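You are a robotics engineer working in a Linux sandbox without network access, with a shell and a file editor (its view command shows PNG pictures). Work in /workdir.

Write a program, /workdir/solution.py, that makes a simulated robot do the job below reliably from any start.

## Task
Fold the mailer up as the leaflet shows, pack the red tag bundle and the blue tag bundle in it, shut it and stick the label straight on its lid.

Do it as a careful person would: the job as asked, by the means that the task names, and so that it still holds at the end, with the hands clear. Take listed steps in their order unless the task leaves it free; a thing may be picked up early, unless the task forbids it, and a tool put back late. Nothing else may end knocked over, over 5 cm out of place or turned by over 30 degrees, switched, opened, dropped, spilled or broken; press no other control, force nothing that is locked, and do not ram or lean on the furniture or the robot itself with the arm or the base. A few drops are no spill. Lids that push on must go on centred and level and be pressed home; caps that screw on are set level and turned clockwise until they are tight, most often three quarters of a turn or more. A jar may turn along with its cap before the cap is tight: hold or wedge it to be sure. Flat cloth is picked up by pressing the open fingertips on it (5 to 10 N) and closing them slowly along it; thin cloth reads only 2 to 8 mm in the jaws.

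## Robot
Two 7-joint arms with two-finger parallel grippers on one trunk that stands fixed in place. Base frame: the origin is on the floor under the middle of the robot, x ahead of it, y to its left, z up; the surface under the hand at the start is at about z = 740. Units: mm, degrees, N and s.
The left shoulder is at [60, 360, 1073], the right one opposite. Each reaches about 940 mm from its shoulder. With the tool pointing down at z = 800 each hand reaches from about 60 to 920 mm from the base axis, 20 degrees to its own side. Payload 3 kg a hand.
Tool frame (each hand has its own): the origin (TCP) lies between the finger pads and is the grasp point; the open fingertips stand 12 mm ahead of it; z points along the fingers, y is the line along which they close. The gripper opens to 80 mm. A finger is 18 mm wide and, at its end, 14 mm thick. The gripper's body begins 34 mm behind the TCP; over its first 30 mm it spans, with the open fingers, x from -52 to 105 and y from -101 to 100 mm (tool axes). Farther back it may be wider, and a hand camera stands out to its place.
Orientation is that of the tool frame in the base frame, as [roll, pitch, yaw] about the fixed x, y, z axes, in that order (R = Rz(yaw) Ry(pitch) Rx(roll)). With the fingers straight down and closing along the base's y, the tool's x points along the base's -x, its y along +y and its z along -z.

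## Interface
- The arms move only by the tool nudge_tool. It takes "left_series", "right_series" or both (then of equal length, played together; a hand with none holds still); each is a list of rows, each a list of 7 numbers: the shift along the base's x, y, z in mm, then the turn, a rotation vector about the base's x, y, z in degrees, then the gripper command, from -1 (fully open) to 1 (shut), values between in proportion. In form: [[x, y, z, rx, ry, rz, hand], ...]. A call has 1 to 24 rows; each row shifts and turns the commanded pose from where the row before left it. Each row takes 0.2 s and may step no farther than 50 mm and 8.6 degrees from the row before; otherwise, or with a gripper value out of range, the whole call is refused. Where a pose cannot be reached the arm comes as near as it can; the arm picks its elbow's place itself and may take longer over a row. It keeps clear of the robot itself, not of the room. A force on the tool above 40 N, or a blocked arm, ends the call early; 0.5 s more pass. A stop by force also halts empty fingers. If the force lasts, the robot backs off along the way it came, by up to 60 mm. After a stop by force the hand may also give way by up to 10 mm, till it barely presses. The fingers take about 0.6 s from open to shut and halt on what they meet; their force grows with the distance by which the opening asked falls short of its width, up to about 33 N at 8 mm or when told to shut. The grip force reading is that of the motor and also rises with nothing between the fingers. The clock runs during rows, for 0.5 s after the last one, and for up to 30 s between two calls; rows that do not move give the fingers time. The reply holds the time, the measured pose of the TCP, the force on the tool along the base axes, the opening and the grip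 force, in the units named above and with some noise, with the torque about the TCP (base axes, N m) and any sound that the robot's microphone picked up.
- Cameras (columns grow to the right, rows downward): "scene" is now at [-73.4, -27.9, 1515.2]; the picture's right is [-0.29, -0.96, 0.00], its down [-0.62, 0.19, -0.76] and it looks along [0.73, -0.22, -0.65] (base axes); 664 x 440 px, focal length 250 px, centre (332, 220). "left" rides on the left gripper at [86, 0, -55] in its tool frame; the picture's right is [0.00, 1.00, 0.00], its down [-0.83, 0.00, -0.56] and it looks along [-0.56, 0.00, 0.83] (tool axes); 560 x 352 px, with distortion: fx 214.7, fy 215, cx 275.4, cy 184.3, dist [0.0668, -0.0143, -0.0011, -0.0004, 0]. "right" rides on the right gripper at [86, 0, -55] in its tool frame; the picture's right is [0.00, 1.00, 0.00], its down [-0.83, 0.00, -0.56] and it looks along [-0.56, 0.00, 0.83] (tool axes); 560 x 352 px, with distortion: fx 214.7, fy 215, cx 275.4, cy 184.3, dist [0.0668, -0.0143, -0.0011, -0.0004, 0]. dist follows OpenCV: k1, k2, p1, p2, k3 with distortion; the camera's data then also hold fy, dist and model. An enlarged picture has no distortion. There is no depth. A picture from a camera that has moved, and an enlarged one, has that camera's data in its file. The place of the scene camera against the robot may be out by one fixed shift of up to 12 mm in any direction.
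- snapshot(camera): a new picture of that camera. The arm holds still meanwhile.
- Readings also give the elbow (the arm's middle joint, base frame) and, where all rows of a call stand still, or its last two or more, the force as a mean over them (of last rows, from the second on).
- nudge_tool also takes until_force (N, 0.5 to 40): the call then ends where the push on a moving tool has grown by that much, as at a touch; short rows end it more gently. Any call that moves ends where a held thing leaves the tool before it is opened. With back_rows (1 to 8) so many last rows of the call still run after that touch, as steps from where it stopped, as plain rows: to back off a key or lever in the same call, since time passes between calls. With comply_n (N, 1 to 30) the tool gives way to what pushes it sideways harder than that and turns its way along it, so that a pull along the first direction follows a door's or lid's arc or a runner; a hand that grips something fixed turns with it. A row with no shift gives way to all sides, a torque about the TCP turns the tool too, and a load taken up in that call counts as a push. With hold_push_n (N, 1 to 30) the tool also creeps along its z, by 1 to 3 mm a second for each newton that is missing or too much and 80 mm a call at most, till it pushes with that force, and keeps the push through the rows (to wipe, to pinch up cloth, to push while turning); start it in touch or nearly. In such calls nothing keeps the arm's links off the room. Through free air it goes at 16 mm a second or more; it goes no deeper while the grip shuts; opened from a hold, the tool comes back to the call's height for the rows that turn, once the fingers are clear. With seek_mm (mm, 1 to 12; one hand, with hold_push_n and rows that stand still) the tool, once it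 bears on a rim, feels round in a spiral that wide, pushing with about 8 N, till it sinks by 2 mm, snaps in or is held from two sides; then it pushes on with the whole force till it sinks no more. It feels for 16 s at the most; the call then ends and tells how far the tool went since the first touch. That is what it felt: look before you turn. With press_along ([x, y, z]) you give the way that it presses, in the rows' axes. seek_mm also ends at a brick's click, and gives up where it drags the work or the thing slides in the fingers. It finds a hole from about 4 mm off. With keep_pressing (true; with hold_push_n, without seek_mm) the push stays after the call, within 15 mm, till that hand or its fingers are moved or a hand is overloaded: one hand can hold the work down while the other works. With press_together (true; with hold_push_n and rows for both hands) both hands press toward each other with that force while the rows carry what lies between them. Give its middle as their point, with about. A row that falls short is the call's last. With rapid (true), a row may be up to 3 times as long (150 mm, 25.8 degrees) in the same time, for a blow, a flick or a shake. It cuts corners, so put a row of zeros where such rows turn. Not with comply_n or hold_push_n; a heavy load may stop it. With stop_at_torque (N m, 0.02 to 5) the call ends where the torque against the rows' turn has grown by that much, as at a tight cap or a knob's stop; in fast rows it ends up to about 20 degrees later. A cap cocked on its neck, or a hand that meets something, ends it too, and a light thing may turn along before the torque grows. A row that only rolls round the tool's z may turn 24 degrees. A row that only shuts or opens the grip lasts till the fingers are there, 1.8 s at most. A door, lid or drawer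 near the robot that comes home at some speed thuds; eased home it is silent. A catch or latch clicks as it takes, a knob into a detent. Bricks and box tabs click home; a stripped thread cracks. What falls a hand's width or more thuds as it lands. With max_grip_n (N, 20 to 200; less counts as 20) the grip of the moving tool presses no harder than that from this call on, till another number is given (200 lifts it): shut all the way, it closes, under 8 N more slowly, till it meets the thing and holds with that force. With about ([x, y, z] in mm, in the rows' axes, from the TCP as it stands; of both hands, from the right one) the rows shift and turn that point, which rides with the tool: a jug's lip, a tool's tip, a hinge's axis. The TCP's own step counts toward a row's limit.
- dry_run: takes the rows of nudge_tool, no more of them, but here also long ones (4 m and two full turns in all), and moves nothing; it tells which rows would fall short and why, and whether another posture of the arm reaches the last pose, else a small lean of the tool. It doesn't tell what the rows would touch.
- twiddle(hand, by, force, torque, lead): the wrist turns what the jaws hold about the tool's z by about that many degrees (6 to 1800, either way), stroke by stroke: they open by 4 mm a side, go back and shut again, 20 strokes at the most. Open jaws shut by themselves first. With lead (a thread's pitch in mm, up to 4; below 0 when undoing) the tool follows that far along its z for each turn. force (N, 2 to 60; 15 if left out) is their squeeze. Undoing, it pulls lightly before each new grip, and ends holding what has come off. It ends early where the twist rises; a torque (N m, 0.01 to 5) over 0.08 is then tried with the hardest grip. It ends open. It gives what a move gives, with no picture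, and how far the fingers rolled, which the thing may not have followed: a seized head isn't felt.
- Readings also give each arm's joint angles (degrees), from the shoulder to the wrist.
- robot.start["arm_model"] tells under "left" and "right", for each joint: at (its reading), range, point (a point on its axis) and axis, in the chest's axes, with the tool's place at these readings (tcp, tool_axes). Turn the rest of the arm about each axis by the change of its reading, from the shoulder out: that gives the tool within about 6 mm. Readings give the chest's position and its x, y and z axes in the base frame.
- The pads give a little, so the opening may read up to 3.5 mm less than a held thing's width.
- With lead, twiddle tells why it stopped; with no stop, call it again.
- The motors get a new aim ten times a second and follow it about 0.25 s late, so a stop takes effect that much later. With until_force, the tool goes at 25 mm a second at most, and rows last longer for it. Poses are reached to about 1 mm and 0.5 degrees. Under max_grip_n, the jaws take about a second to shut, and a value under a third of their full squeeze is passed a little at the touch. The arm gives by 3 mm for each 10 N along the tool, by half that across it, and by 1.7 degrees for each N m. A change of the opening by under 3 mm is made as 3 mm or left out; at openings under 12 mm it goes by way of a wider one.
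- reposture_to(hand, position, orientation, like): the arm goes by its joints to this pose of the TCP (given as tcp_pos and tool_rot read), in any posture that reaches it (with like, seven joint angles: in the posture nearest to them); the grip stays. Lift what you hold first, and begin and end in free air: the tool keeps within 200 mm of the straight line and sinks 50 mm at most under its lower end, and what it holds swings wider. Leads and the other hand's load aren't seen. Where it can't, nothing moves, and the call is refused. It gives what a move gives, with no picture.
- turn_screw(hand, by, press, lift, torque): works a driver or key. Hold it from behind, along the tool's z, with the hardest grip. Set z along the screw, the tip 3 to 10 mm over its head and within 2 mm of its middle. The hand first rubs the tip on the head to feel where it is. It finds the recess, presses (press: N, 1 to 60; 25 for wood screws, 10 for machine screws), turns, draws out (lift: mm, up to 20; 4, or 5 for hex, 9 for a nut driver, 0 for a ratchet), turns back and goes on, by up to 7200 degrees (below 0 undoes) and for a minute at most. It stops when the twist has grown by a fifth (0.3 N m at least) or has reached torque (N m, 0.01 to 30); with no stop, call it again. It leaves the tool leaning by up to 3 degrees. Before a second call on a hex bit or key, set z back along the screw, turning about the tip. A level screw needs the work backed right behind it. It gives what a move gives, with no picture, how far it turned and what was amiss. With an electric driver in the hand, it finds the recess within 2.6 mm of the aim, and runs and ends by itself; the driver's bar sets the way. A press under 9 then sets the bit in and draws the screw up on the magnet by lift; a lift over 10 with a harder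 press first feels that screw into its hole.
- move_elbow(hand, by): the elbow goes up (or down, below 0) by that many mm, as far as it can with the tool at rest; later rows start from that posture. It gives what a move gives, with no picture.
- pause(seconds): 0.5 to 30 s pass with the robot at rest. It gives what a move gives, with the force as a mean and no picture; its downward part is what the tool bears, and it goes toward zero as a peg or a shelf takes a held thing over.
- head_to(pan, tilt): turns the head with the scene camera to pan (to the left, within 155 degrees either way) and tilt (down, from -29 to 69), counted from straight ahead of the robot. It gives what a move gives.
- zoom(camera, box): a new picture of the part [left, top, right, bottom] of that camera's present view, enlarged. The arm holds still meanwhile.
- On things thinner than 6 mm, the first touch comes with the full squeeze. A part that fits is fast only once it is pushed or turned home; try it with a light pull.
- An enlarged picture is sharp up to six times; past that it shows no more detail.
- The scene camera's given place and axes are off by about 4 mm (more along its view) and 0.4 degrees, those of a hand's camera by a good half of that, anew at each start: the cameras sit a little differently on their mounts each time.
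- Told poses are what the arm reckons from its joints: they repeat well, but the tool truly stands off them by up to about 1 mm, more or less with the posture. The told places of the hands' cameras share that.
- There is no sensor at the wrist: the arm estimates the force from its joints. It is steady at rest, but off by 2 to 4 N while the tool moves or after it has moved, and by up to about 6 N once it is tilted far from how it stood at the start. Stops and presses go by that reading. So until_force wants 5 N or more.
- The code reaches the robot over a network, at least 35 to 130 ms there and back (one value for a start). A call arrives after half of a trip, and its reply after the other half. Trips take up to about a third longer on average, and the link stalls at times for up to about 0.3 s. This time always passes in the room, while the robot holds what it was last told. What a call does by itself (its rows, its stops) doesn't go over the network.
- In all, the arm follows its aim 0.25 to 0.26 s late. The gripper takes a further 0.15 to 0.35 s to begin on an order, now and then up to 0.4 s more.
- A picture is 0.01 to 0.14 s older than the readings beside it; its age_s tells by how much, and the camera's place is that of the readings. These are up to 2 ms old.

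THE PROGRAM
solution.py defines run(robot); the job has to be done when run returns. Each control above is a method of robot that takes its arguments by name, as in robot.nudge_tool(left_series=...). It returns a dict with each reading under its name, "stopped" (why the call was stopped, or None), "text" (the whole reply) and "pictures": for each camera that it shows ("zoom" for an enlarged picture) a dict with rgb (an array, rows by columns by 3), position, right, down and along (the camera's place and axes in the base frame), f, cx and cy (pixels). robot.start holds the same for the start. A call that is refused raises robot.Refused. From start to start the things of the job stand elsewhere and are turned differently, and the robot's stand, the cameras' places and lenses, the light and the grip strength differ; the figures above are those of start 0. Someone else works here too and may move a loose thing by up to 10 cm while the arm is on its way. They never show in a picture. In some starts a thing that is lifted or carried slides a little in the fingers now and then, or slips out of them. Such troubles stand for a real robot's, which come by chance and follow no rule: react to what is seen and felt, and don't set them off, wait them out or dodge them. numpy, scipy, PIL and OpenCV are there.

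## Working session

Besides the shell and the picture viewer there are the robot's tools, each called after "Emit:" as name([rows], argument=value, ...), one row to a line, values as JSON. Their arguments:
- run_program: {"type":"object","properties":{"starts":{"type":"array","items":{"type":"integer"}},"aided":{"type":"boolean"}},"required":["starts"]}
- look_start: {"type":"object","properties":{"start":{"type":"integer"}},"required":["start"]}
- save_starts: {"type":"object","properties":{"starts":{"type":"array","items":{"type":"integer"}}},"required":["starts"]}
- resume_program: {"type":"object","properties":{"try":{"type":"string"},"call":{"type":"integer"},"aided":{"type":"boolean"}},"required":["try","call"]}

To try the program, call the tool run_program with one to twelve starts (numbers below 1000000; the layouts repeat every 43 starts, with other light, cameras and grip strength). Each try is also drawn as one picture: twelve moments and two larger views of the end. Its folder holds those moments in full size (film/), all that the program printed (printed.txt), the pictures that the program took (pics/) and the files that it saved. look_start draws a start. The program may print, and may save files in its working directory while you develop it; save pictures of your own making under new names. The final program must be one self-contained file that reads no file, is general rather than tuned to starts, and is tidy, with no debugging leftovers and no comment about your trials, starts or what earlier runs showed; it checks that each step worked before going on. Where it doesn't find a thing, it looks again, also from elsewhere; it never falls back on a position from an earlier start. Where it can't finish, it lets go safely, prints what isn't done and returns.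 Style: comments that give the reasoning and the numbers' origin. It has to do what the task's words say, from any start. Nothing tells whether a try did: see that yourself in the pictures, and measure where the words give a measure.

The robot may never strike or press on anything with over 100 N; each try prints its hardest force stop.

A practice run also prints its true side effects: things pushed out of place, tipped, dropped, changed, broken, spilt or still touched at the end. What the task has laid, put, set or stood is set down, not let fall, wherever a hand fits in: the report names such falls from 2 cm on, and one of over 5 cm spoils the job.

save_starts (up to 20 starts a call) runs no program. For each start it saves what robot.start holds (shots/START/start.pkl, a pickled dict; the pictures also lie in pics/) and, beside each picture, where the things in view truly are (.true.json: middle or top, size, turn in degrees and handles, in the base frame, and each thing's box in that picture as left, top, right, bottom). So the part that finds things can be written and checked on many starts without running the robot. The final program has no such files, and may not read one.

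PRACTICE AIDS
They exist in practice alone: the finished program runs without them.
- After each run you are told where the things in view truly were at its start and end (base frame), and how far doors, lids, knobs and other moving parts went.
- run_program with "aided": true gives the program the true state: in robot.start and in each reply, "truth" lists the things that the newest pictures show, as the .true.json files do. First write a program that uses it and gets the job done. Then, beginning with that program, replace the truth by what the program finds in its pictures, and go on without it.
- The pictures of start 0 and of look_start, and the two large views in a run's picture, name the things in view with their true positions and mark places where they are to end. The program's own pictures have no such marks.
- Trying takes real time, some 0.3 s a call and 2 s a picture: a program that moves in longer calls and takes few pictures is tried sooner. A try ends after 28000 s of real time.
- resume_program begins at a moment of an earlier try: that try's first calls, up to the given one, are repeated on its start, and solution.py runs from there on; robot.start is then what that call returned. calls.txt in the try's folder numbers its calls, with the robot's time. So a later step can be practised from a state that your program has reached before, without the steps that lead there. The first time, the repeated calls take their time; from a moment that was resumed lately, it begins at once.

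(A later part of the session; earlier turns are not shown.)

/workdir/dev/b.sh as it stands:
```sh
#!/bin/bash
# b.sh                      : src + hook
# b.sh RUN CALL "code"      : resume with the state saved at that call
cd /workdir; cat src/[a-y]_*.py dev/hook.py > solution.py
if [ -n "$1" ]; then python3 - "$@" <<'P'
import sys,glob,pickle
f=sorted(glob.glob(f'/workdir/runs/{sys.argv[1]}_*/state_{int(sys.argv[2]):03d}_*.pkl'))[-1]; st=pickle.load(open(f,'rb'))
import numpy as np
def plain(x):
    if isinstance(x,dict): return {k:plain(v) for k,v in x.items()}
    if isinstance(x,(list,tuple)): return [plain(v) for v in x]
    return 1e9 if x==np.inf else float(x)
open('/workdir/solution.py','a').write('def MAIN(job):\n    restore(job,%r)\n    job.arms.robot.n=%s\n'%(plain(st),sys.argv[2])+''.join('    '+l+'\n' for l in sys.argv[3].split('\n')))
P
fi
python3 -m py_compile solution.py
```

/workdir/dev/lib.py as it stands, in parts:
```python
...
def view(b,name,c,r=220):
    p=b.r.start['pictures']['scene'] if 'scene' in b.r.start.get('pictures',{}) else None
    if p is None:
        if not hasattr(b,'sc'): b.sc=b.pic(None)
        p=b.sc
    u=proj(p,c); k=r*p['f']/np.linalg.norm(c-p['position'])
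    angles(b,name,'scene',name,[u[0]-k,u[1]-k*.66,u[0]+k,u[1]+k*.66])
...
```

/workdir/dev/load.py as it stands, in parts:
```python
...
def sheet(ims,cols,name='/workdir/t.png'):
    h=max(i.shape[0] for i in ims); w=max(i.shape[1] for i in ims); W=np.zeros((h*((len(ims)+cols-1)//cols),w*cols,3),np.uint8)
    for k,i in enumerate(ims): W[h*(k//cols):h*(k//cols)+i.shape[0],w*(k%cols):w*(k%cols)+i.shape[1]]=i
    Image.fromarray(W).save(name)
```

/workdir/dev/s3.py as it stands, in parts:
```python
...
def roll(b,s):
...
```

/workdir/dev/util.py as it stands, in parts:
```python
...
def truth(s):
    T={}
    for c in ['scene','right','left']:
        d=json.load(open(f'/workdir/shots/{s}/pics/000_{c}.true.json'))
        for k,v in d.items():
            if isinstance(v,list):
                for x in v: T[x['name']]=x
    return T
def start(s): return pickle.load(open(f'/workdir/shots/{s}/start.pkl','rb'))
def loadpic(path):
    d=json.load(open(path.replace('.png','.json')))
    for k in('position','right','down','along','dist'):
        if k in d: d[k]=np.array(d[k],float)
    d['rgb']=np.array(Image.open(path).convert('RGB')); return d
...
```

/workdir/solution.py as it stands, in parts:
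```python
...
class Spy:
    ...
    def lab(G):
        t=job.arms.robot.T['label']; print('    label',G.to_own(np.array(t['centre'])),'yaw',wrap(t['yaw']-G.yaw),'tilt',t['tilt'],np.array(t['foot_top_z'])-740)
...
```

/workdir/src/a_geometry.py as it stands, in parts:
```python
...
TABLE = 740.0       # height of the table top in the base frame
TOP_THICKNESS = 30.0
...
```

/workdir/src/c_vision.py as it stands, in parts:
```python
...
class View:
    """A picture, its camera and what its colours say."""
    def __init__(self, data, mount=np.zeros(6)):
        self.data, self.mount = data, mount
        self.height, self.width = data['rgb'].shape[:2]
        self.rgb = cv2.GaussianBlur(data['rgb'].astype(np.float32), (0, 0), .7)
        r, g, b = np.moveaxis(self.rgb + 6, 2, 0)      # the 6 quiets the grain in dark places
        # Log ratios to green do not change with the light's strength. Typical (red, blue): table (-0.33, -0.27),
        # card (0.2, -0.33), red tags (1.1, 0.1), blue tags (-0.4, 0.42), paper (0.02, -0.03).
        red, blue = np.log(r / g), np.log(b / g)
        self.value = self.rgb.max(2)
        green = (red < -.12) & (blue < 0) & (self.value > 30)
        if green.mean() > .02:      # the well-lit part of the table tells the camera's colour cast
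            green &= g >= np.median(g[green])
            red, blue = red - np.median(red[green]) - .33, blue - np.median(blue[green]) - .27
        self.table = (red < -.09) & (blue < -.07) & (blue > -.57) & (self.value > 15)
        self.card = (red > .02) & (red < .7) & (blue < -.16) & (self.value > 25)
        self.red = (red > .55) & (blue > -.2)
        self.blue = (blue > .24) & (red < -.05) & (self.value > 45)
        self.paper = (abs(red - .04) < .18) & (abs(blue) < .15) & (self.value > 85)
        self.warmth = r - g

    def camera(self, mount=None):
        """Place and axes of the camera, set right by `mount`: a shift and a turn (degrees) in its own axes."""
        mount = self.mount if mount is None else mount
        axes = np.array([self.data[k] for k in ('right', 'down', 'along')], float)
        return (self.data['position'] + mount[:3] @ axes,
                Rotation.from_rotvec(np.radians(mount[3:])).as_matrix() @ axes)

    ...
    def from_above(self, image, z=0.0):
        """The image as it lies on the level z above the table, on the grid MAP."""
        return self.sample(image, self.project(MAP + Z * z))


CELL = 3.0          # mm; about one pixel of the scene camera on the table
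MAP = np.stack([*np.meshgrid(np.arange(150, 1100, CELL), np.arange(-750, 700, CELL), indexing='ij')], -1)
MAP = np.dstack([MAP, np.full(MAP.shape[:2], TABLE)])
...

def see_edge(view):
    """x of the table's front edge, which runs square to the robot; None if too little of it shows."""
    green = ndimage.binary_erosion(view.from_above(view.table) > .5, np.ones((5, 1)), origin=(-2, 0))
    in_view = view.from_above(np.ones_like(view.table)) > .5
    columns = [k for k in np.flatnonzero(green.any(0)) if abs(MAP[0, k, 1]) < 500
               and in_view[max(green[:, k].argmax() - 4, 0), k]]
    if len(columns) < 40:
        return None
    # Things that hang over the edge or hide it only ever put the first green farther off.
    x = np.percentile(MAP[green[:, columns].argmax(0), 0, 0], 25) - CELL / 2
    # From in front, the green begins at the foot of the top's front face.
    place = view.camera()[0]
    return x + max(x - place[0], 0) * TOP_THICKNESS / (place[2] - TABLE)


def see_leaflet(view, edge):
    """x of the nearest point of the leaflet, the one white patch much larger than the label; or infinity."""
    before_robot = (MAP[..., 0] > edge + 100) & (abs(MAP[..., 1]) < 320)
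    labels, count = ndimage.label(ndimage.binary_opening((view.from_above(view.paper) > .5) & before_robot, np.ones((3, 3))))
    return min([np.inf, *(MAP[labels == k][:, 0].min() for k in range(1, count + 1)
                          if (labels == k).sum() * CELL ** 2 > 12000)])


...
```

```bash
cd /workdir; sed -n 280,305p src/e_job.py; cat dev/chk.py dev/fake.py dev/lay3.py dev/kin.py dev/col.py
```

```text
            self.follow_blank()
        raise Trouble('the blank does not slide into place')

    def follow_blank(self):
        """Find the blank under the raised hands; gives how far it lay from where it was thought to."""
        views, guess = [self.arms.look(hand) for hand in HANDS], self.box
        start, _ = search(views[0], views[0].card - views[0].table.astype(float), MAILER, {}, guess, 120, 40)
        fit = Fit(views, MAILER, start)
        if fit.support > 200 and fit.bare < .04:
            self.box = fit.frame
        else:
            self.seek_blank()
        return self.box.gap(guess)

    def bring_to_edge(self):
        """A flat card cannot be pinched off the table, so slide its front wall out over the edge."""
        # It sweeps a circle of 240 mm radius when it turns, so it is turned where the table is clear.
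        clear = Frame(self.edge + 130, 40, self.box.yaw)
        if abs(wrap(self.box.yaw + 90)) > 25:
            self.slide_blank(Frame(*clear(0, -40)[:2], clear.yaw), 40, 180)
            self.slide_blank(Frame(clear.x - 40, clear.y, -90), 60, 30)
        # 35 mm of overhang suits the finger; a front edge farther out than 380 mm leaves the wrist no room.
        self.slide_blank(Frame(min(self.edge - 35, 380) + 111, 94, -90), 7, 7)

    def front_wall(self):
        """Hook the front wall up from below, pinch it, crease it, and take the blank to the first station."""
"""Offline clearance check: python3 dev/chk.py starts [V=1]"""
import sys,os,pickle
exec(open('/workdir/dev/load.py').read())
exec(open('/workdir/dev/fake.py').read().replace('class Refused','class Refused'))
def boxd(Q,lo,hi):
    d=np.maximum(np.array(lo)-Q,Q-np.array(hi)); return np.linalg.norm(np.maximum(d,0),axis=-1)+np.minimum(d.max(-1),0)
LAY=pickle.load(open('/tmp/lay3.pkl','rb'))
class F2(Fake):
    def reset(s): super().reset(); s.log.update(feeder=999,leaf=999,plate=999)
    def watch(s):
        super().watch(); L=s.log; lay=s.lay
        for h in ARM:
            c=spheres(h,s.q[h],s.w[h]); P=c[:,:3]; r=c[:,3]
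            L['feeder']=min(L['feeder'],(boxd(lay['feeder'].to_own(P),(-60,-59,0),(60,59,75))-r).min())
            L['plate']=min(L['plate'],(boxd(P,(lay['edge']+108,lay['yp']-35,740),(lay['edge']+302,lay['yp']+110,765))-r).min())
            Q=lay['leaf'].to_own(P); u=Q[:,0]*cos(20)-Q[:,2]*sin(20); v=Q[:,0]*sin(20)+Q[:,2]*cos(20)
            L['leaf']=min(L['leaf'],(boxd(np.c_[u,Q[:,1],v],(0,-210,0),(150,210,282))-r).min())
        L['wall']=min(999,*[(c[:,1]-c[:,3]).min()-(lay['yp']-1067) for c in [spheres('right',s.q['right'],s.w['right'])]],L.get('w2',999)); L['w2']=L['wall']
    def report(s,tag):
        L=s.log; o=[]
        if L['gap'][0]<45: o.append('gap %.0f %s'%L['gap'])
        for h in ARM:
            if L[h][0]<8: o.append('%s %.0f@%d'%(h[0],*L[h]))
        for k,lim in(('feeder',15),('leaf',20),('plate',5),('wall',20),('low',10)):
            if L[k]<lim: o.append('%s %.0f'%(k,L[k]))
        if L['err']>1: o.append('err %.0f'%L['err'])
        if VERB: print(tag,o,'gap %.0f'%L['gap'][0],*[str(s.q[h].round().astype(int).tolist()).replace(' ','') for h in ARM])
        elif o: s.out.append(tag+':'+','.join(o))
        s.reset()
    def reply(s):
        r=super().reply()
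        if getattr(s,'bundle',0) and s.w['left']<5: r['left_gripper_width']=39
        return r
    def nudge_tool(s,**k):
        if 'max_grip_n' in k: s.bundle=k['max_grip_n']<100
        return super().nudge_tool(**k)
def check(st):
    T=truth(st); lay=LAY[st]; fr=lambda n:Frame(*T[n]['centre'][:2],T[n]['yaw'])
    lay=dict(lay,feeder=fr('label feeder'),leaf=Frame(*lay['leaf']))
    S=start(st); rb=F2({h:S[h+'_joint angles'] for h in ARM}); rb.lay=lay; rb.out=[]
    class J(Job):
        def survey(j):
            for h in HANDS: j.rest(h,460)
            j.edge=lay['edge']; j.leaflet=lay['foot']; j.box=fr('mailer'); j.label=fr('label'); j.bundles={c:fr(c+' tag bundle') for c in('red','blue')}
            j.arms.look=lambda c:None; next(j.hand_views())
        def follow_blank(j): return 0
        def measure(j,*a,**k): pass
        def see_label_near(j,*a,**k): pass
    g=Job.run.__globals__
    job=J(rb); g['see_bundles']=lambda v,c,e:[job.bundles[c]]
    class FakeFit:
        def __init__(f,views,shape,frame,*a,**k): f.frame=frame; f.support=999; f.bare=0; f.mounts={}
    g['Fit']=FakeFit
    def wrapm(n):
        f=getattr(job,n)
        def w(*a,**k):
            rb.report('>'+n); r=f(*a,**k); rb.report(n+(' '+a[0][0] if a and isinstance(a[0],str) else '')); return r
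        setattr(job,n,w)
    for n in 'survey park_bundles bring_to_edge calibrate front_wall take_lid crease_front back_wall ears raise_side roll_side change_sides wing crease_tuck pack shut take_label stick_label'.split(): wrapm(n)
    try: job.run()
    except Trouble as e: rb.out.append('TROUBLE '+str(e))
    return '%d e%d lf%d: '%(st,lay['edge'],lay['foot']-lay['edge'])+' | '.join(rb.out)
if __name__=='__main__':
    import multiprocessing as mp
    ss=range(43) if sys.argv[1]=='all' else list(map(int,sys.argv[1].split(',')))
    with mp.Pool(min(len(ss),os.cpu_count())) as p:
        for o in p.imap(check,ss): print(o)
"""Kinematic stand-in for the robot and clearance models, for offline design."""
import sys; sys.path.insert(0,'/workdir/dev')
from util import start
import numpy as np, math
from scipy.spatial.transform import Rotation as Rot
exec(open('/workdir/dev/kin.py').read())
ST=start(9); ARM={h:Arm(ST['arm_model'][h]) for h in('left','right')}
def spheres(h,q,w):
    p,R,P,A=ARM[h].fk(q); x,y,z=R.T; out=[]
    def seg(a,b,r,name):
        n=max(2,int(np.linalg.norm(b-a)/22)+1)
        out.extend((*(a+(b-a)*t),r,name) for t in np.linspace(0,1,n))
    seg(P[1]-[0,0,333],P[1],75,0); seg(P[1],P[2],68,1); seg(P[3]-A[3]*55,P[3]+A[3]*55,60,2); seg(P[4]-A[4]*384*np.sign(A[4]@(P[4]-P[3])),P[4],62,3)
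    seg(P[4]-A[5]*50,P[4]+A[5]*50,52,4); seg(p-z*245,p-z*135,52,5)
    seg(p-z*68-y*72,p-z*68+y*72,38,6); seg(p-z*66-x*25,p-z*66+x*88,27,7)
    for s in(1,-1): seg(p+z*3+s*y*(w/2+7),p-z*30+s*y*(w/2+12),11,8)
    return np.array(out)
PART='base upper elbow fore wrist flange hand cam finger'.split()
def gap(ql,wl,qr,wr):
    a,b=spheres('left',ql,wl),spheres('right',qr,wr)
    d=np.linalg.norm(a[:,None,:3]-b[None,:,:3],axis=2)-a[:,3,None]-b[None,:,3]; i,j=np.unravel_index(d.argmin(),d.shape)
    return d.min(),PART[int(a[i,4])]+'/'+PART[int(b[j,4])]
def margin(h,q):
    lim=ARM[h].lim; m=np.minimum(q-lim[:,0],lim[:,1]-q); m=np.r_[m,abs(q[5])+5]; return m.min(),m.argmin()+1
import os; VERB=os.environ.get('V')
class Refused(Exception): pass
class Fake:
    Refused=Refused
    def __init__(s,q=None):
        s.q={h:np.array(q[h] if q else ST[h+'_joint angles'],float) for h in ARM}; s.w={h:80. for h in ARM}; s.reset()
        s.start=dict(s.reply(),arm_model=ST['arm_model'],pictures={})
    def reset(s): s.log=dict(gap=(999,''),left=(999,0),right=(999,0),err=0,low=999,wall=999)
    def watch(s):
        L=s.log; L['gap']=min(L['gap'],gap(s.q['left'],s.w['left'],s.q['right'],s.w['right']))
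        for h in ARM:
            L[h]=min(L[h],margin(h,s.q[h])); c=spheres(h,s.q[h],s.w[h]); L['wall']=min(L['wall'],(c[:,1]-c[:,3]).min()+570); c=c[(c[:,4]>0)&(c[:,4]<6)]; L['low']=min(L['low'],(c[:,2]-c[:,3]).min()-740)
    def report(s,tag):
        L=s.log; print('%-10s gap %4.0f %-13s L %3.0f@%d R %3.0f@%d low %3.0f wall %3.0f e%.0f'%(tag,*L['gap'],*L['left'],*L['right'],L['low'],L['wall'],L['err']),*[str(s.q[h].round().astype(int).tolist()).replace(' ','') for h in ARM if VERB]) if VERB or L['gap'][0]<60 or min(L['left'][0],L['right'][0])<20 or L['wall']<20 or L['err']>1 or L['low']<15 else 0; s.reset()
    def reply(s):
        r=dict(stopped=None,text='time_s',truth=[])
        for h in ARM:
            p,R,P,_=ARM[h].fk(s.q[h]); r.update({h+'_tcp_pos':p,h+'_tool_rot':Rot.from_matrix(R).as_euler('xyz',degrees=True),h+'_wrist_force':np.zeros(3),h+'_torque':np.zeros(3),h+'_gripper_width':max(s.w[h],2.8),h+'_gripper_force':0,h+'_joint angles':s.q[h].copy(),h+'_elbow':P[3]})
        return r
    def nudge_tool(s,left_series=None,right_series=None,**kw):
        rows={h:v for h,v in(('left',left_series),('right',right_series)) if v}; cur={h:ARM[h].fk(s.q[h])[:2] for h in rows}
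        for k in range(len(next(iter(rows.values())))):
            for h,v in rows.items():
                r=np.array(v[k]); cur[h]=(cur[h][0]+r[:3],Rot.from_rotvec(np.radians(r[3:6])).as_matrix()@cur[h][1]); s.w[h]=40*(1-r[6])
                if abs(r[:6]).max()>0: s.q[h],e=ARM[h].ik(s.q[h],*cur[h]); s.log['err']=max(s.log['err'],e)
            s.watch()
        return s.reply()
    def reposture_to(s,hand,position,orientation,like=None):
        q0=s.q[hand]; like=np.array(like if like is not None else q0,float)
        q,e=ARM[hand].ik(like,np.array(position),Rot.from_euler('xyz',orientation,degrees=True).as_matrix(),pull=like,n=150); s.log['err']=max(s.log['err'],e)
        for t in np.linspace(0,1,8): s.q[hand]=q0+(q-q0)*t; s.watch()
        return s.reply()
    def pause(s,**k): return s.reply()
    def head_to(s,**k): return s.reply()
exec(open('/workdir/dev/load.py').read())
L=pickle.load(open('/tmp/lay.pkl','rb')); out={}; ims=[]
for s in range(43):
    v=View(start(s)['pictures']['scene']); e=285 if s==30 else 285+50*round((L[s][0]-285)/50)
    m=ndimage.binary_opening((v.from_above(v.paper)>.5)&(MAP[...,0]>e+330)&(abs(MAP[...,1])<420),np.ones((3,3)))
    tb=v.from_above(v.table)>.5
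    # foot points: paper with table just before it
    f=m&np.roll(tb,3,0)&np.roll(tb,6,0)&~np.roll(m,1,0); P=MAP[f][:,:2]
    best=(0,)
    rng=np.random.default_rng(0)
    for _ in range(400):
        a,b=P[rng.choice(len(P),2)]
        if abs(a[1]-b[1])<40 or abs((a[0]-b[0])/(a[1]-b[1]))>.2: continue
        k=(a[0]-b[0])/(a[1]-b[1]); inl=abs(P[:,0]-a[0]-k*(P[:,1]-a[1]))<4
        if inl.sum()>best[0]: best=(inl.sum(),k,a,P[inl])
    n,k,a,Q=best; ym=(Q[:,1].min()+Q[:,1].max())/2
    bl=v.from_above(v.blue,20)>.5; bl&=(MAP[...,0]>e+100)&(MAP[...,0]<e+310)&(MAP[...,1]>300)&(MAP[...,1]<540)
    lb,c=ndimage.label(ndimage.binary_closing(bl,np.ones((5,5)))); sz=[(np.ptp(MAP[lb==i][:,0]),MAP[lb==i][:,1].mean()) for i in range(1,c+1)]; yp=347+50*round((max(sz)[1]-347)/50) if sz and max(sz)[0]>100 else 347
    out[s]=dict(edge=e,leaf=(a[0]+k*(ym-a[1]),ym,-np.degrees(np.arctan(k))),foot=Q[:,0].min(),yp=yp)
    print(s,e,'%d/%d'%(Q[:,0].min()-e,min(9999,see_leaflet(v,e)-e)),'y%d w%d a%d'%(ym,np.ptp(Q[:,1]),out[s]['leaf'][2]),yp,end=' | ')
pickle.dump(out,open('/tmp/lay3.pkl','wb'))
class Arm:
    def __init__(s,m):
        s.at=np.array(m['at']); s.lim=np.array(m['range']); s.pt=np.array(m['point'])+[0,0,1073]; s.ax=np.array(m['axis']); s.ax/=np.linalg.norm(s.ax,axis=1)[:,None]
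        s.tcp=np.array(m['tcp'])+[0,0,1073]; s.R0=np.array(m['tool_axes']).T
    def fk(s,q):
        R=np.eye(3); t=np.zeros(3); P=[]; A=[]
        for p,a,d in zip(s.pt,s.ax,np.radians(q-s.at)):
            P.append(R@p+t); A.append(R@a)
            K=np.array([[0,-a[2],a[1]],[a[2],0,-a[0]],[-a[1],a[0],0]]); Q=np.eye(3)+np.sin(d)*K+(1-np.cos(d))*K@K
            t=t+R@(p-Q@p); R=R@Q
        return R@s.tcp+t,R@s.R0,np.array(P),np.array(A)
    def ik(s,q,p,R,pull=None,n=60):
        q=np.array(q,float)
        for _ in range(n):
            p0,R0,P,A=s.fk(q); e=np.r_[(p-p0)/300,Rot.from_matrix(R@R0.T).as_rotvec()]
            J=np.vstack([np.cross(A,p0-P).T/300,A.T]); Ji=J.T@np.linalg.inv(J@J.T+1e-4*np.eye(6))
            dq=Ji@e
            if pull is not None: dq+=(np.eye(7)-Ji@J)@np.radians(pull-q)*.3
            dq*=min(1,.2/max(abs(dq).max(),1e-9)); q=np.clip(q+np.degrees(dq),*s.lim.T)
            if abs(dq).max()<2e-4: break
        return q,np.linalg.norm(e)*300
    def follow(s,q,poses,step=30,turn=6):
        p0,R0,_,_=s.fk(q); out=[]
        for p,R,*_ in poses:
            v=Rot.from_matrix(R@R0.T).as_rotvec(); n=max(1,math.ceil(np.linalg.norm(p-p0)/step),math.ceil(np.degrees(np.linalg.norm(v))/turn))
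            for k in range(1,n+1): q,e=s.ik(q,p0+(p-p0)*k/n,Rot.from_rotvec(v*k/n).as_matrix()@R0)
            p0,R0=p,R; out.append((q,e))
        return out
exec(open('/workdir/dev/load.py').read())
rows={}
for s in range(45):
    T=truth(s); S=start(s); fr=lambda n:Frame(*T[n]['centre'][:2],T[n]['yaw'])
    for c in('scene','left','right'):
        v=View(S['pictures'][c]); r,g,b=np.moveaxis(v.rgb+6,2,0); R,B=np.log(r/g),np.log(b/g)
        green=(R<-.12)&(B<0)&(v.value>30)
        t=np.array([np.median(R[green]),np.median(B[green]),np.median(g[green])])
        def add(k,m,n=25):
            if m.sum()>n: rows.setdefault((c=='scene',k),[]).append([np.median(R[m]),np.median(B[m]),np.median(g[m])/t[2],*t,s])
        add('table',green)
        er=lambda m,k=2:ndimage.binary_erosion(m>0,iterations=k)
        add('card',er(v.cover(MAILER.polygons(fr('mailer'),{})),3)&(R>t[0]+.2)&(B<-.12),200)
        for k in('red','blue'):
            if k+' tag bundle' in T: add(k,er(v.cover(BUNDLE.polygons(fr(k+' tag bundle'),{'z':17})),1)&(np.hypot(R,B)>.3)&((R>.4) if k=='red' else (B>.15)),15)
        m=er(v.cover(LABEL.polygons(fr('label'),{'z':75})),1)
        if m.sum()>30: add('paper',m&(g>np.percentile(g[m],70)),10)
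        e=pickle.load(open('/tmp/lay3.pkl','rb'))[s%43]['edge']
        m=v.cover([np.array([(e-120,-250,740),(e-40,-250,740),(e-40,250,740),(e-120,250,740)])])>0
        add('floor',m,200)
for k,a in sorted(rows.items()):
    a=np.array(a); q=lambda x:'%.2f %.2f %.2f'%tuple(np.percentile(x,[0,50,100]))
    print(k,len(a),'R',q(a[:,0]),'| B',q(a[:,1]),'| V',q(a[:,2]),'| dR',q(a[:,0]-a[:,3]),'| dB',q(a[:,1]-a[:,4]), *(['| tV',q(a[:,5])] if k[1]=='table' else []))
pickle.dump(rows,open('/tmp/col.pkl','wb'))
```

```bash
cd /workdir; dev/b.sh; ls runs | tail -5; cat dev/load.py dev/mont.py
```

```text
104_start9
105_start9
106_start9
107_start9
108_start9
import sys,time; sys.path.insert(0,'/workdir/dev')
from util import *
import glob
for _f in sorted(glob.glob('/workdir/src/[a-y]_*.py')): exec(compile(open(_f).read(),_f,'exec'))
np.set_printoptions(precision=2,suppress=True,linewidth=170)
def draw(view,shape,frame,folds={},col=(255,0,255),im=None,k=1):
    im=cv2.resize(view.data['rgb'],None,fx=k,fy=k,interpolation=cv2.INTER_CUBIC) if im is None else im
    for u in view.project(shape.place(shape.border,frame,folds)):
        if abs(u).max()<3000: cv2.circle(im,tuple(np.round((u+.5)*k-.5).astype(int).tolist()),0,col,-1)
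    return im
def sheet(ims,cols,name='/workdir/t.png'):
    h=max(i.shape[0] for i in ims); w=max(i.shape[1] for i in ims); W=np.zeros((h*((len(ims)+cols-1)//cols),w*cols,3),np.uint8)
    for k,i in enumerate(ims): W[h*(k//cols):h*(k//cols)+i.shape[0],w*(k%cols):w*(k%cols)+i.shape[1]]=i
    Image.fromarray(W).save(name)
import sys,glob,os
from PIL import Image,ImageDraw
# mont.py run cols scale names...
run=sorted(glob.glob(f'/workdir/runs/{sys.argv[1]}*'))[-1]; cols=int(sys.argv[2]); sc=float(sys.argv[3])
names=sys.argv[4:]
fs=[]
for n in names: fs+=sorted(glob.glob(f'{run}/p_{n}.png'))
ims=[Image.open(f) for f in fs]
w=int(max(i.width for i in ims)*sc); h=int(max(i.height for i in ims)*sc)
W=Image.new('RGB',(w*cols,h*((len(ims)+cols-1)//cols)))
for k,(i,f) in enumerate(zip(ims,fs)):
    i=i.resize((int(i.width*sc),int(i.height*sc)),Image.LANCZOS); ImageDraw.Draw(i).text((4,2),os.path.basename(f)[2:-4],fill=(255,255,0)); W.paste(i,(w*(k%cols),h*(k//cols)))
W.save('/workdir/t.png')
```

Emit:
run_program(starts=[9,1], aided=true)

```text
start 9: the program ran to its end; ended at 680 s after 297 calls; force stops 0; side effects: none; picture: runs/109_start9/film.png
truly, at the start (base frame, mm): mailer middle [561.0, -145.0, 741.0], turned -88.0 degrees; red tag bundle middle [630.0, 182.0, 748.0], turned -117.0 degrees; mailer inside top [565.0, -145.0, 743.0], turned -88.0 degrees; blue tag bundle middle [755.0, 134.0, 748.0], turned -159.0 degrees; label middle [728.0, -439.0, 815.0], turned -119.0 degrees; mailer right back ear middle [646.0, -251.0, 741.0], turned to 0.0 degrees (shut 90.0, open 0.0); mailer right wall top middle [566.0, -294.0, 741.0], turned to 0.0 degrees (shut 90.0, open 0.0); mailer right inner wall middle [567.0, -326.0, 741.0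], turned to 0.0 degrees (shut 90.0, open 0.0); mailer right outer wall middle [565.0, -262.0, 741.0], turned to -0.0 degrees (shut 90.0, open 0.0); mailer right lid wing middle [728.0, -238.0, 741.0], turned to 0.0 degrees (shut 90.0, open 0.0); mailer right front ear middle [483.0, -257.0, 741.0], turned to -0.0 degrees (shut 90.0, open 0.0); mailer back wall middle [644.0, -143.0, 741.0], turned to -0.0 degrees (shut 90.0, open 0.0); label feeder middle [764.0, -458.0, 777.0], turned -119.0 degrees; mailer lid middle [724.0, -140.0, 741.0], turned to -0.0 degrees (shut 90.0, open 0.0); mailer left inner wall middle [555.0, 35.0, 741.0], turned to 0.0 degrees (shut 90.0, open 0.0); mailer front wall middle [479.0, -148.0, 741.0], turned to 0.0 degrees (shut 90.0, open 0.0)
truly, at the end (base frame, mm): mailer middle [599.0, -58.0, 741.0], turned -109.0 degrees; red tag bundle middle [609.0, -29.0, 751.0], turned -19.0 degrees; mailer inside top [603.0, -60.0, 743.0], turned -109.0 degrees; blue tag bundle middle [590.0, -85.0, 751.0], turned 162.0 degrees; label middle [592.0, -75.0, 798.0], turned -108.0 degrees; mailer left wall top middle [627.0, 22.0, 798.0], turned to 90.5 degrees (shut 90.0, open 0.0); mailer lid middle [599.0, -59.0, 796.0], turned to 91.5 degrees (shut 90.0, open 0.0); mailer left lid wing middle [625.0, 14.0, 775.0], turned to 88.9 degrees (shut 90.0, open 0.0); mailer right wall top middle [571.0, -139.0, 799.0], turned to 89.1 degrees (shut 90.0, open 0.0); mailer left inner wall middle [626.0, 18.0, 770.0], turned to 88.8 degrees (shut 90.0, open 0.0); mailer left outer wall middle [628.0, 25.0, 770.0], turned to 89.5 degrees (shut 90.0, open 0.0); mailer left front ear middle [598.0, 32.0, 769.0], turned to 89.5 degrees (shut 90.0, open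 0.0); mailer left back ear middle [655.0, 12.0, 768.0], turned to 89.5 degrees (shut 90.0, open 0.0); mailer right front ear middle [542.0, -129.0, 769.0], turned to 89.5 degrees (shut 90.0, open 0.0); mailer back wall middle [649.0, -76.0, 770.0], turned to 91.0 degrees (shut 90.0, open 0.0); mailer tuck flap middle [550.0, -42.0, 769.0], turned to 88.0 degrees (shut 90.0, open 0.0)
truly, parts that move: mailer right back ear turns from 90 (shut) to 0 (open) degrees: 0 at the start, -7 to 128.1 on the way, 89.5 at the end; mailer right wall top turns from 90 (shut) to 0 (open) degrees: 0 at the start, 0 to 95.2 on the way, 89.1 at the end; mailer right inner wall turns from 90 (shut) to 0 (open) degrees: 0 at the start, 0 to 105.3 on the way, 90.1 at the end; mailer right outer wall turns from 90 (shut) to 0 (open) degrees: -0 at the start, -0.6 to 90.4 on the way, 89.5 at the end; mailer right lid wing turns from 90 (shut) to 0 (open) degrees: 0 at the start, -1.5 to 157.6 on the way, 89.9 at the end; mailer right front ear turns from 90 (shut) to 0 (open) degrees: -0 at the start, -68.5 to 144.7 on the way, 89.5 at the end; mailer back wall turns from 90 (shut) to 0 (open) degrees: -0 at the start, -0 to 91.3 on the way, 91 at the end; mailer lid turns from 90 (shut) to 0 (open) degrees: -0 at the start, -46.8 to 91.5 on the way, 91.5 at the end
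9 survey edge 430 leaf 873 m:-1.5,-1.2,0.1 l:0.1,-1.5,0.3 r:0.1,0.5,-0.1 b:0.7,0.4,-0.2
  14 take_bundle r -4.4,-3.2,-0.3 w37.4
  23 take_bundle b 1.8,0.7,-0.2 w37.4
27 park_bundles
  33 follow_blank (562.3, -146.4) turned -88.1 d0 -1.4,-1.2,0.1
  44 follow_blank (506.4, 82.2) turned -87.8 d15 0.1,-1.4,-0.2
  50 follow_blank (506.5, 82.0) turned -87.9 d0 -0.0,-1.5,-0.1
  60 follow_blank (489.7, 95.2) turned -87.4 d3 0.1,-0.7,0.4
60 bring_to_edge
71 calibrate 1.0,0.1,0.2 [ 2.8  2.6 -1.5  0.1  0.  -0.2] [-0.4 -0.6  4.3 -0.  -0.3  0.4] [0. 0. 0. 0. 0. 0.]
84 front_wall
  87 measure l err -2.6,-0.7,0.1 n197 b0.00 B~22 | BW=24 FW=80
89 take_lid
99 crease_front
  106 measure r err -0.6,1.7,-0.4 n228 b0.01 RFE~-32 LFE~-32 | BW=70 L=7 RFE=-32 TF=6
113 back_wall
  115 measure r err -0.6,1.7,-0.7 n239 b0.00  | BW=89 L=4 RFE=-32
  130 measure r err -0.6,0.9,-0.7 n259 b0.01 RBE~74 RFE~86 | BW=87 L=5 RBE=73 RFE=81
130 ears r
  139 measure r err -0.3,1.6,-0.7 n203 b0.00 RO~44 | BW=88 L=5 RBE=84 RFE=81 ROW=43
139 raise_side r
   !149 ['heard: click, click']
151 roll_side r
  157 measure r err 0.3,0.6,-0.4 n230 b0.00  | BW=89 FW=88 L=3 RBE=90 RFE=89 RIW=90 ROW=90 RWT=89 TF=-3
159 change_sides
  161 measure l err 0.8,0.8,-0.2 n204 b0.00  | LFE=-32 L=3 RBE=90 RWT=89
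  176 measure l err 2.0,1.0,0.5 n210 b0.00 LBE~72 LFE~87 | LBE=75 LFE=84 L=3 RBE=90 RWT=89
176 ears l
  185 measure l err 1.9,0.7,-0.4 n179 b0.00 LO~46 | BW=89 LOW=44 L=4 RBE=90 RIW=90 RWT=89
185 raise_side l
   !195 ['heard: click, click']
197 roll_side l
  200 measure l err 1.5,0.9,-0.3 n162 b0.00  | LBE=90 LFE=90 LIW=89 LOW=90 LWT=91 L=3 RBE=90 RWT=89
206 wing l
  211 measure r err 0.2,0.9,-0.6 n154 b0.00  | LBE=90 LLW=89 LWT=91 L=3 RBE=90 RFE=90 RIW=90 ROW=90 RWT=89
217 wing r
218 wings
230 crease_tuck q [ -3. -21.   2. 147.   1.  54.  -3.]
  235 take_bundle b -1.7,-0.4,0.1 w38.8
240 pack b
  245 take_bundle r -1.3,-0.0,0.3 w37.4
250 pack r
  252 measure r err 0.3,0.7,0.2 n152 b0.00 L~-13 T~59 | LFE=90 LIW=89 LLW=89 LOW=90 LWT=90 RBE=90 RFE=90 RIW=90 RLW=90 ROW=90 RWT=89
264 shut q [ 28.  19.   2. 121.  14.  32. -55.]
274 take_label q [  68.   66.  -68.  114.  134.    8. -155.]
   !287 ['stopped in row 1 (left hand): the arm was blocked (arm near the other arm); the commanded pose is now the measured one']
297 stick_label

start 1: the program ran to its end; ended at 37 s after 23 calls; force stops 0; side effects: order pack on the floor; order pack was dropped, not set down; red tag bundle was let fall 73 cm into its place; picture: runs/109_start1/film.png
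truly, at the start (base frame, mm): mailer middle [617.0, -200.0, 741.0], turned -105.0 degrees; red tag bundle middle [562.0, 92.0, 748.0], turned 98.0 degrees; mailer inside top [621.0, -201.0, 743.0], turned -105.0 degrees; blue tag bundle middle [708.0, 180.0, 748.0], turned -44.0 degrees; label middle [648.0, -492.0, 815.0], turned -115.0 degrees; mailer right front ear middle [511.0, -284.0, 741.0], turned to -0.0 degrees (shut 90.0, open 0.0); mailer right wall top middle [579.0, -344.0, 741.0], turned to 0.0 degrees (shut 90.0, open 0.0); mailer right outer wall middle [587.0, -313.0, 741.0], turned to -0.0 degrees (shut 90.0, open 0.0); mailer right inner wall middle [571.0, -374.0, 741.0], turned to 0.0 degrees (shut 90.0, open 0.0); mailer right back ear middle [667.0, -326.0, 741.0], turned to 0.0 degrees (shut 90.0, open 0.0); mailer front wall middle [538.0, -179.0, 741.0], turned to 0.0 degrees (shut 90.0, open 0.0); mailer back wall middle [697.0, -221.0, 741.0], turned to -0.0 degrees (shut 90.0, open 0.0); label feeder middle [685.0, -510.0, 777.0], turned -115.0 degrees; mailer right lid wing middle [750.0, -337.0, 741.0], turned to 0.0 degrees (shut 90.0, open 0.0); mailer left front ear middle [567.0, -74.0, 741.0], turned to -0.0 degrees (shut 90.0, open 0.0); mailer lid middle [775.0, -242.0, 741.0], turned to -0.0 degrees (shut 90.0, open 0.0)
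truly, at the end (base frame, mm): mailer middle [617.0, -200.0, 741.0], turned -105.0 degrees; red tag bundle middle [264.0, 489.0, 8.0], turned 90.0 degrees; mailer inside top [621.0, -201.0, 743.0], turned -105.0 degrees; blue tag bundle middle [708.0, 180.0, 748.0], turned -44.0 degrees; label middle [648.0, -492.0, 815.0], turned -115.0 degrees; hole punch middle [585.0, 520.0, 770.0], turned -90.0 degrees; stripper plate middle [640.0, 425.0, 756.0], turned 0.0 degrees; head plate middle [640.0, 347.0, 758.0], turned 0.0 degrees; plate rest middle [640.0, 386.0, 746.0], turned -90.0 degrees; hole punch middle [630.0, 520.0, 770.0], turned -90.0 degrees; hole punch middle [675.0, 520.0, 770.0], turned -90.0 degrees; punch block middle [675.0, 520.0, 762.0], turned -90.0 degrees; stop pin middle [720.0, 520.0, 788.0], turned -90.0 degrees; stop pin middle [765.0, 520.0, 788.0], turned -90.0 degrees; punch base middle [676.0, 725.0, 801.0], turned -90.0 degrees
truly, parts that move: mailer right front ear turns from 90 (shut) to 0 (open) degrees: -0 at the start, -0 to -0 on the way, -0 at the end; mailer right wall top turns from 90 (shut) to 0 (open) degrees: 0 at the start, 0 to 0 on the way, 0 at the end; mailer right outer wall turns from 90 (shut) to 0 (open) degrees: -0 at the start, -0 to -0 on the way, -0 at the end; mailer right inner wall turns from 90 (shut) to 0 (open) degrees: 0 at the start, 0 to 0 on the way, 0 at the end; mailer right back ear turns from 90 (shut) to 0 (open) degrees: 0 at the start, 0 to 0 on the way, 0 at the end; mailer front wall turns from 90 (shut) to 0 (open) degrees: 0 at the start, 0 to 0 on the way, 0 at the end; mailer back wall turns from 90 (shut) to 0 (open) degrees: -0 at the start, -0 to -0 on the way, -0 at the end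; mailer right lid wing turns from 90 (shut) to 0 (open) degrees: 0 at the start, 0 to 0 on the way, 0 at the end
9 survey edge 212 leaf 891 m:-9.4,-18.6,-0.3 l:-9.9,-23.7,-0.1 r:10.2,12.0,0.2 b:12.7,4.8,0.6
  14 take_bundle r -0.1,-1.4,0.5 w37.4
   !15 ["stopped in row 19 (left hand): the arm was blocked (arm near the robot's body); the commanded pose is now the measured o"]
   !18 ['heard: thud']
   !20 ['left hand out of reach, approached as far as the arm can: row 5 (row 5: joint 5, 6 at its end (1 is at the shoulder); sh']
TROUBLE 20 the left hand stopped: out of reach [('park_bundles', 777), ('take_bundle', 743), ('settle', 585)]
left [-532.  -385.3  138.9] [-0.4  0.8 -0.3] 70.7 [  27.   14.  -39.  136. -164.  -33.   79.]
right [ 192.2 -118.   459.9] [-1.6 -0.7  3.5] 79.9 [ -2. -27.   1. 127.   0.  80.  -2.]
```

```bash
cd /workdir; ls runs/109_start1/pics runs/109_start1 | head -40; cat > /tmp/a.py <<'P'
exec(open('/workdir/dev/load.py').read())
import glob
fs=sorted(glob.glob('runs/109_start1/pics/*.png'))
ims=[]
for f in fs[:7]:
    v=View(loadpic(f)); print(f,see_edge(v)); 
    if '000' not in f: ims+= [v.data['rgb'],(v.table[...,None]*np.array([255,255,255])).astype(np.uint8)]
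sheet(ims[:6],2)
P
python3 /tmp/a.py
```

```text
runs/109_start1:
calls.txt
film
film.png
p_end_left.png
p_end_right.png
p_end_scene.png
pics
printed.txt
solution.py
state_009_survey.pkl
state_014_take_bundle.pkl

runs/109_start1/pics:
000_left.json
000_left.png
000_right.json
000_right.png
000_scene.json
000_scene.png
005_scene.json
005_scene.png
006_zoom.json
006_zoom.png
010_left.json
010_left.png
014_left.json
014_left.png
026_scene.json
026_scene.png
027_left.json
027_left.png
028_right.json
028_right.png
runs/109_start1/pics/000_left.png 436.40521064301555
runs/109_start1/pics/000_right.png 439.5
runs/109_start1/pics/000_scene.png 447.24415872601486
runs/109_start1/pics/005_scene.png 450.4305373525557
runs/109_start1/pics/006_zoom.png 450.4305373525557
runs/109_start1/pics/010_left.png 211.5
runs/109_start1/pics/014_left.png 262.5
```

View /workdir/t.png

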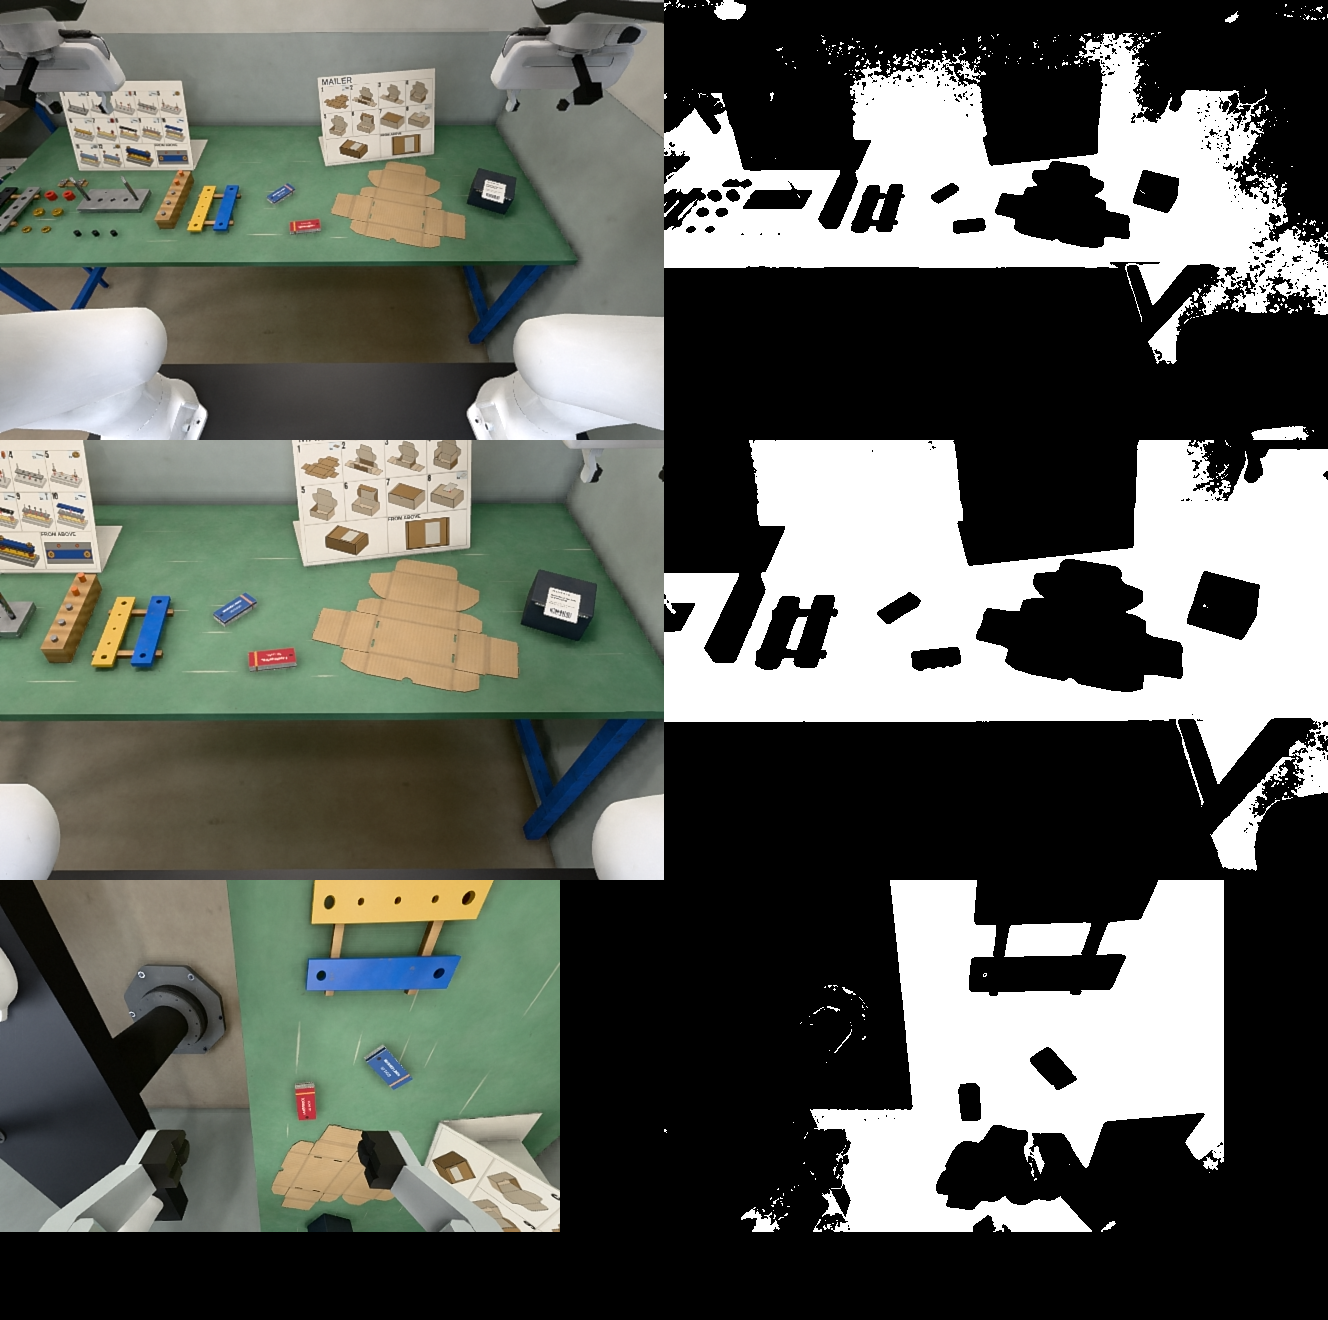

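```bash
cd /workdir; python3 - <<'P'
import re
s=open('src/c_vision.py').read()
a=s.index('def see_edge'); b=s.index('def see_leaflet')
s=s[:a]+'''def see_edge(view):
    """x of the table's front edge, which runs square to the robot; None if too little of it shows."""
    green = view.from_above(view.green) > .5
    other = (view.from_above(np.ones_like(view.green)) > .5) & ~green
    # Every place votes that has 24 mm of green beyond it and as much of something else before it.
    begins = np.all([np.roll(green, -k, 0) & np.roll(other, k + 1, 0) for k in range(8)], 0)
    votes = (begins & (abs(MAP[..., 1]) < 550))[8:-8].sum(1)
    x = MAP[8:-8, 0, 0] - CELL / 2
    peak = np.convolve(votes, np.ones(5), 'same').argmax()
    near = abs(x - x[peak]) < 7
    if votes[near].sum() < 80:
        return None
    # From in front, the green begins at the foot of the top's front face.
    x, place = np.average(x[near], weights=votes[near]), view.camera()[0]
    return x + max(x - place[0], 0) * TOP_THICKNESS / (place[2] - TABLE)


'''+s[b:]
s=s.replace("""        self.card = (red""","""        self.green = self.table & (red + blue < -.3)      # the room's walls are a paler green
        self.card = (red""")
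open('src/c_vision.py','w').write(s)
P
cat > /tmp/a.py <<'P'
exec(open('/workdir/dev/load.py').read())
import glob,pickle
for f in sorted(glob.glob('runs/109_start*/pics/0[01]*.png')):
    e=see_edge(View(loadpic(f))); print(f[10:11],f[-12:-4],e and round(e),end='; ')
L=pickle.load(open('/tmp/lay3.pkl','rb')); print()
for s in range(45):
    S=start(s); o=[see_edge(View(S['pictures'][c])) for c in('scene','left','right')]
    print(s,[e and round(e-L[s%43]['edge']) for e in o],end=' ')
print()
for s in range(43):
    l=L[s]; T=truth(s); print(s,'e%d lf%d y%d a%d yp%d lab(%d,%d,%d)'%(l['edge'],l['foot'],l['leaf'][1],l['leaf'][2],l['yp'],*T['label']['centre'][:2],T['label']['yaw']),end=' | ')
P
python3 /tmp/a.py
```

```text
t 000_left 437; t 00_right 442; t 00_scene 449; t 05_scene 452; t 006_zoom 452; t 010_left 437; t 014_left 438; t 000_left None; t 00_right None; t 00_scene 441; t 04_scene 443; t 005_zoom 442; t 009_left 436; t 013_left 441; 
0 [20, None, None] 1 [14, 2, 7] 2 [11, None, None] 3 [12, None, None] 4 [10, 355, 4] 5 [-2, None, None] 6 [13, None, None] 7 [14, None, None] 8 [9, None, None] 9 [6, None, None] 10 [13, None, 5] 11 [13, None, 3] 12 [23, 7, 8] 13 [10, None, 7] 14 [19, None, None] 15 [15, None, None] 16 [9, None, None] 17 [7, 6, None] 18 [13, None, None] 19 [4, None, None] 20 [11, None, 4] 21 [4, None, 1] 22 [9, None, None] 23 [24, None, None] 24 [13, None, None] 25 [12, 5, None] 26 [17, 446, None] 27 [6, 306, None] 28 [6, None, None] 29 [2, 4, None] 30 [-91, None, None] 31 [14, None, None] 32 [7, None, 3] 33 [8, None, None] 34 [16, None, None] 35 [9, None, 1] 36 [22, None, 4] 37 [8, None, None] 38 [12, None, None] 39 [7, None, None] 40 [18, None, None] 41 [8, None, None] 42 [20, None, None] 43 [4, None, None] 44 [10, 9, 6] 
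0 e385 lf852 y124 a5 yp497 lab(594,-340,-71) | 1 e435 lf894 y-247 a10 yp347 lab(648,-492,-115) | 2 e385 lf837 y-4 a-1 yp447 lab(677,-467,-72) | 3 e385 lf837 y-88 a-2 yp447 lab(659,-448,-98) | 4 e485 lf897 y-99 a6 yp347 lab(657,-557,-91) | 5 e385 lf813 y-145 a1 yp497 lab(613,-294,-110) | 6 e285 lf765 y-219 a3 yp397 lab(405,-515,-73) | 7 e335 lf783 y-180 a4 yp447 lab(555,-459,-71) | 8 e285 lf780 y30 a0 yp497 lab(498,-342,-102) | 9 e435 lf867 y-55 a-2 yp397 lab(728,-439,-119) | 10 e435 lf897 y-85 a2 yp397 lab(638,-460,-109) | 11 e385 lf840 y-232 a4 yp347 lab(686,-556,-75) | 12 e485 lf921 y-58 a10 yp447 lab(730,-439,-91) | 13 e485 lf939 y-183 a-5 yp347 lab(753,-452,-121) | 14 e385 lf840 y42 a-5 yp397 lab(474,-522,-96) | 15 e335 lf762 y-21 a6 yp447 lab(668,-434,-115) | 16 e335 lf777 y-85 a-4 yp397 lab(579,-456,-55) | 17 e485 lf924 y-259 a2 yp347 lab(795,-522,-74) | 18 e385 lf777 y-30 a-11 yp497 lab(539,-425,-73) | 19 e385 lf810 y-28 a3 yp447 lab(675,-418,-94) | 20 e385 lf822 y81 a-6 yp447 lab(637,-421,-64) | 21 e385 lf798 y16 a-6 yp497 lab(560,-412,-80) | 22 e285 lf756 y-178 a-3 yp397 lab(590,-419,-106) | 23 e435 lf897 y-24 a1 yp497 lab(595,-436,-70) | 24 e435 lf880 y-100 a0 yp447 lab(559,-483,-64) | 25 e485 lf918 y-102 a4 yp497 lab(591,-361,-103) | 26 e385 lf831 y-58 a6 yp397 lab(488,-504,-115) | 27 e285 lf726 y232 a2 yp397 lab(439,-499,-62) | 28 e335 lf792 y-40 a-1 yp447 lab(506,-463,-108) | 29 e435 lf897 y31 a1 yp447 lab(725,-357,-51) | 30 e285 lf666 y7 a-1 yp347 lab(497,-407,-81) | 31 e385 lf819 y45 a-8 yp497 lab(608,-415,-101) | 32 e435 lf897 y-114 a0 yp397 lab(772,-404,-94) | 33 e385 lf834 y-106 a-5 yp497 lab(650,-345,-120) | 34 e335 lf828 y58 a-3 yp497 lab(650,-268,-83) | 35 e435 lf894 y99 a1 yp447 lab(618,-477,-61) | 36 e435 lf909 y-123 a-3 yp397 lab(563,-539,-69) | 37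 e435 lf885 y-9 a0 yp497 lab(598,-354,-58) | 38 e285 lf762 y-75 a1 yp397 lab(624,-447,-115) | 39 e335 lf786 y-133 a-3 yp347 lab(515,-558,-86) | 40 e285 lf708 y-102 a11 yp397 lab(606,-386,-109) | 41 e335 lf807 y-27 a1 yp497 lab(595,-363,-110) | 42 e335 lf804 y6 a0 yp497 lab(420,-399,-106) | 
```

```bash
cd /workdir; cat > /tmp/a.py <<'P'
exec(open('/workdir/dev/load.py').read())
S=start(30); v=View(S['pictures']['scene'])
print({k:(np.round(t['centre']).tolist(),t['yaw']) for k,t in truth(30).items() if k in('mailer','label','red tag bundle','blue tag bundle','head plate','plate rest')})
top=np.stack([v.from_above(v.rgb[...,k]) for k in range(3)],-1).astype(np.uint8)[::-1,::-1]
sheet([S['pictures']['scene']['rgb'],top],2)
P
python3 /tmp/a.py
```

```text
{'mailer': ([413.0, -104.0, 741.0], -43.0), 'red tag bundle': ([339.0, 216.0, 748.0], -159.0), 'blue tag bundle': ([463.0, 331.0, 748.0], -8.0), 'label': ([497.0, -407.0, 815.0], -81.0)}
```

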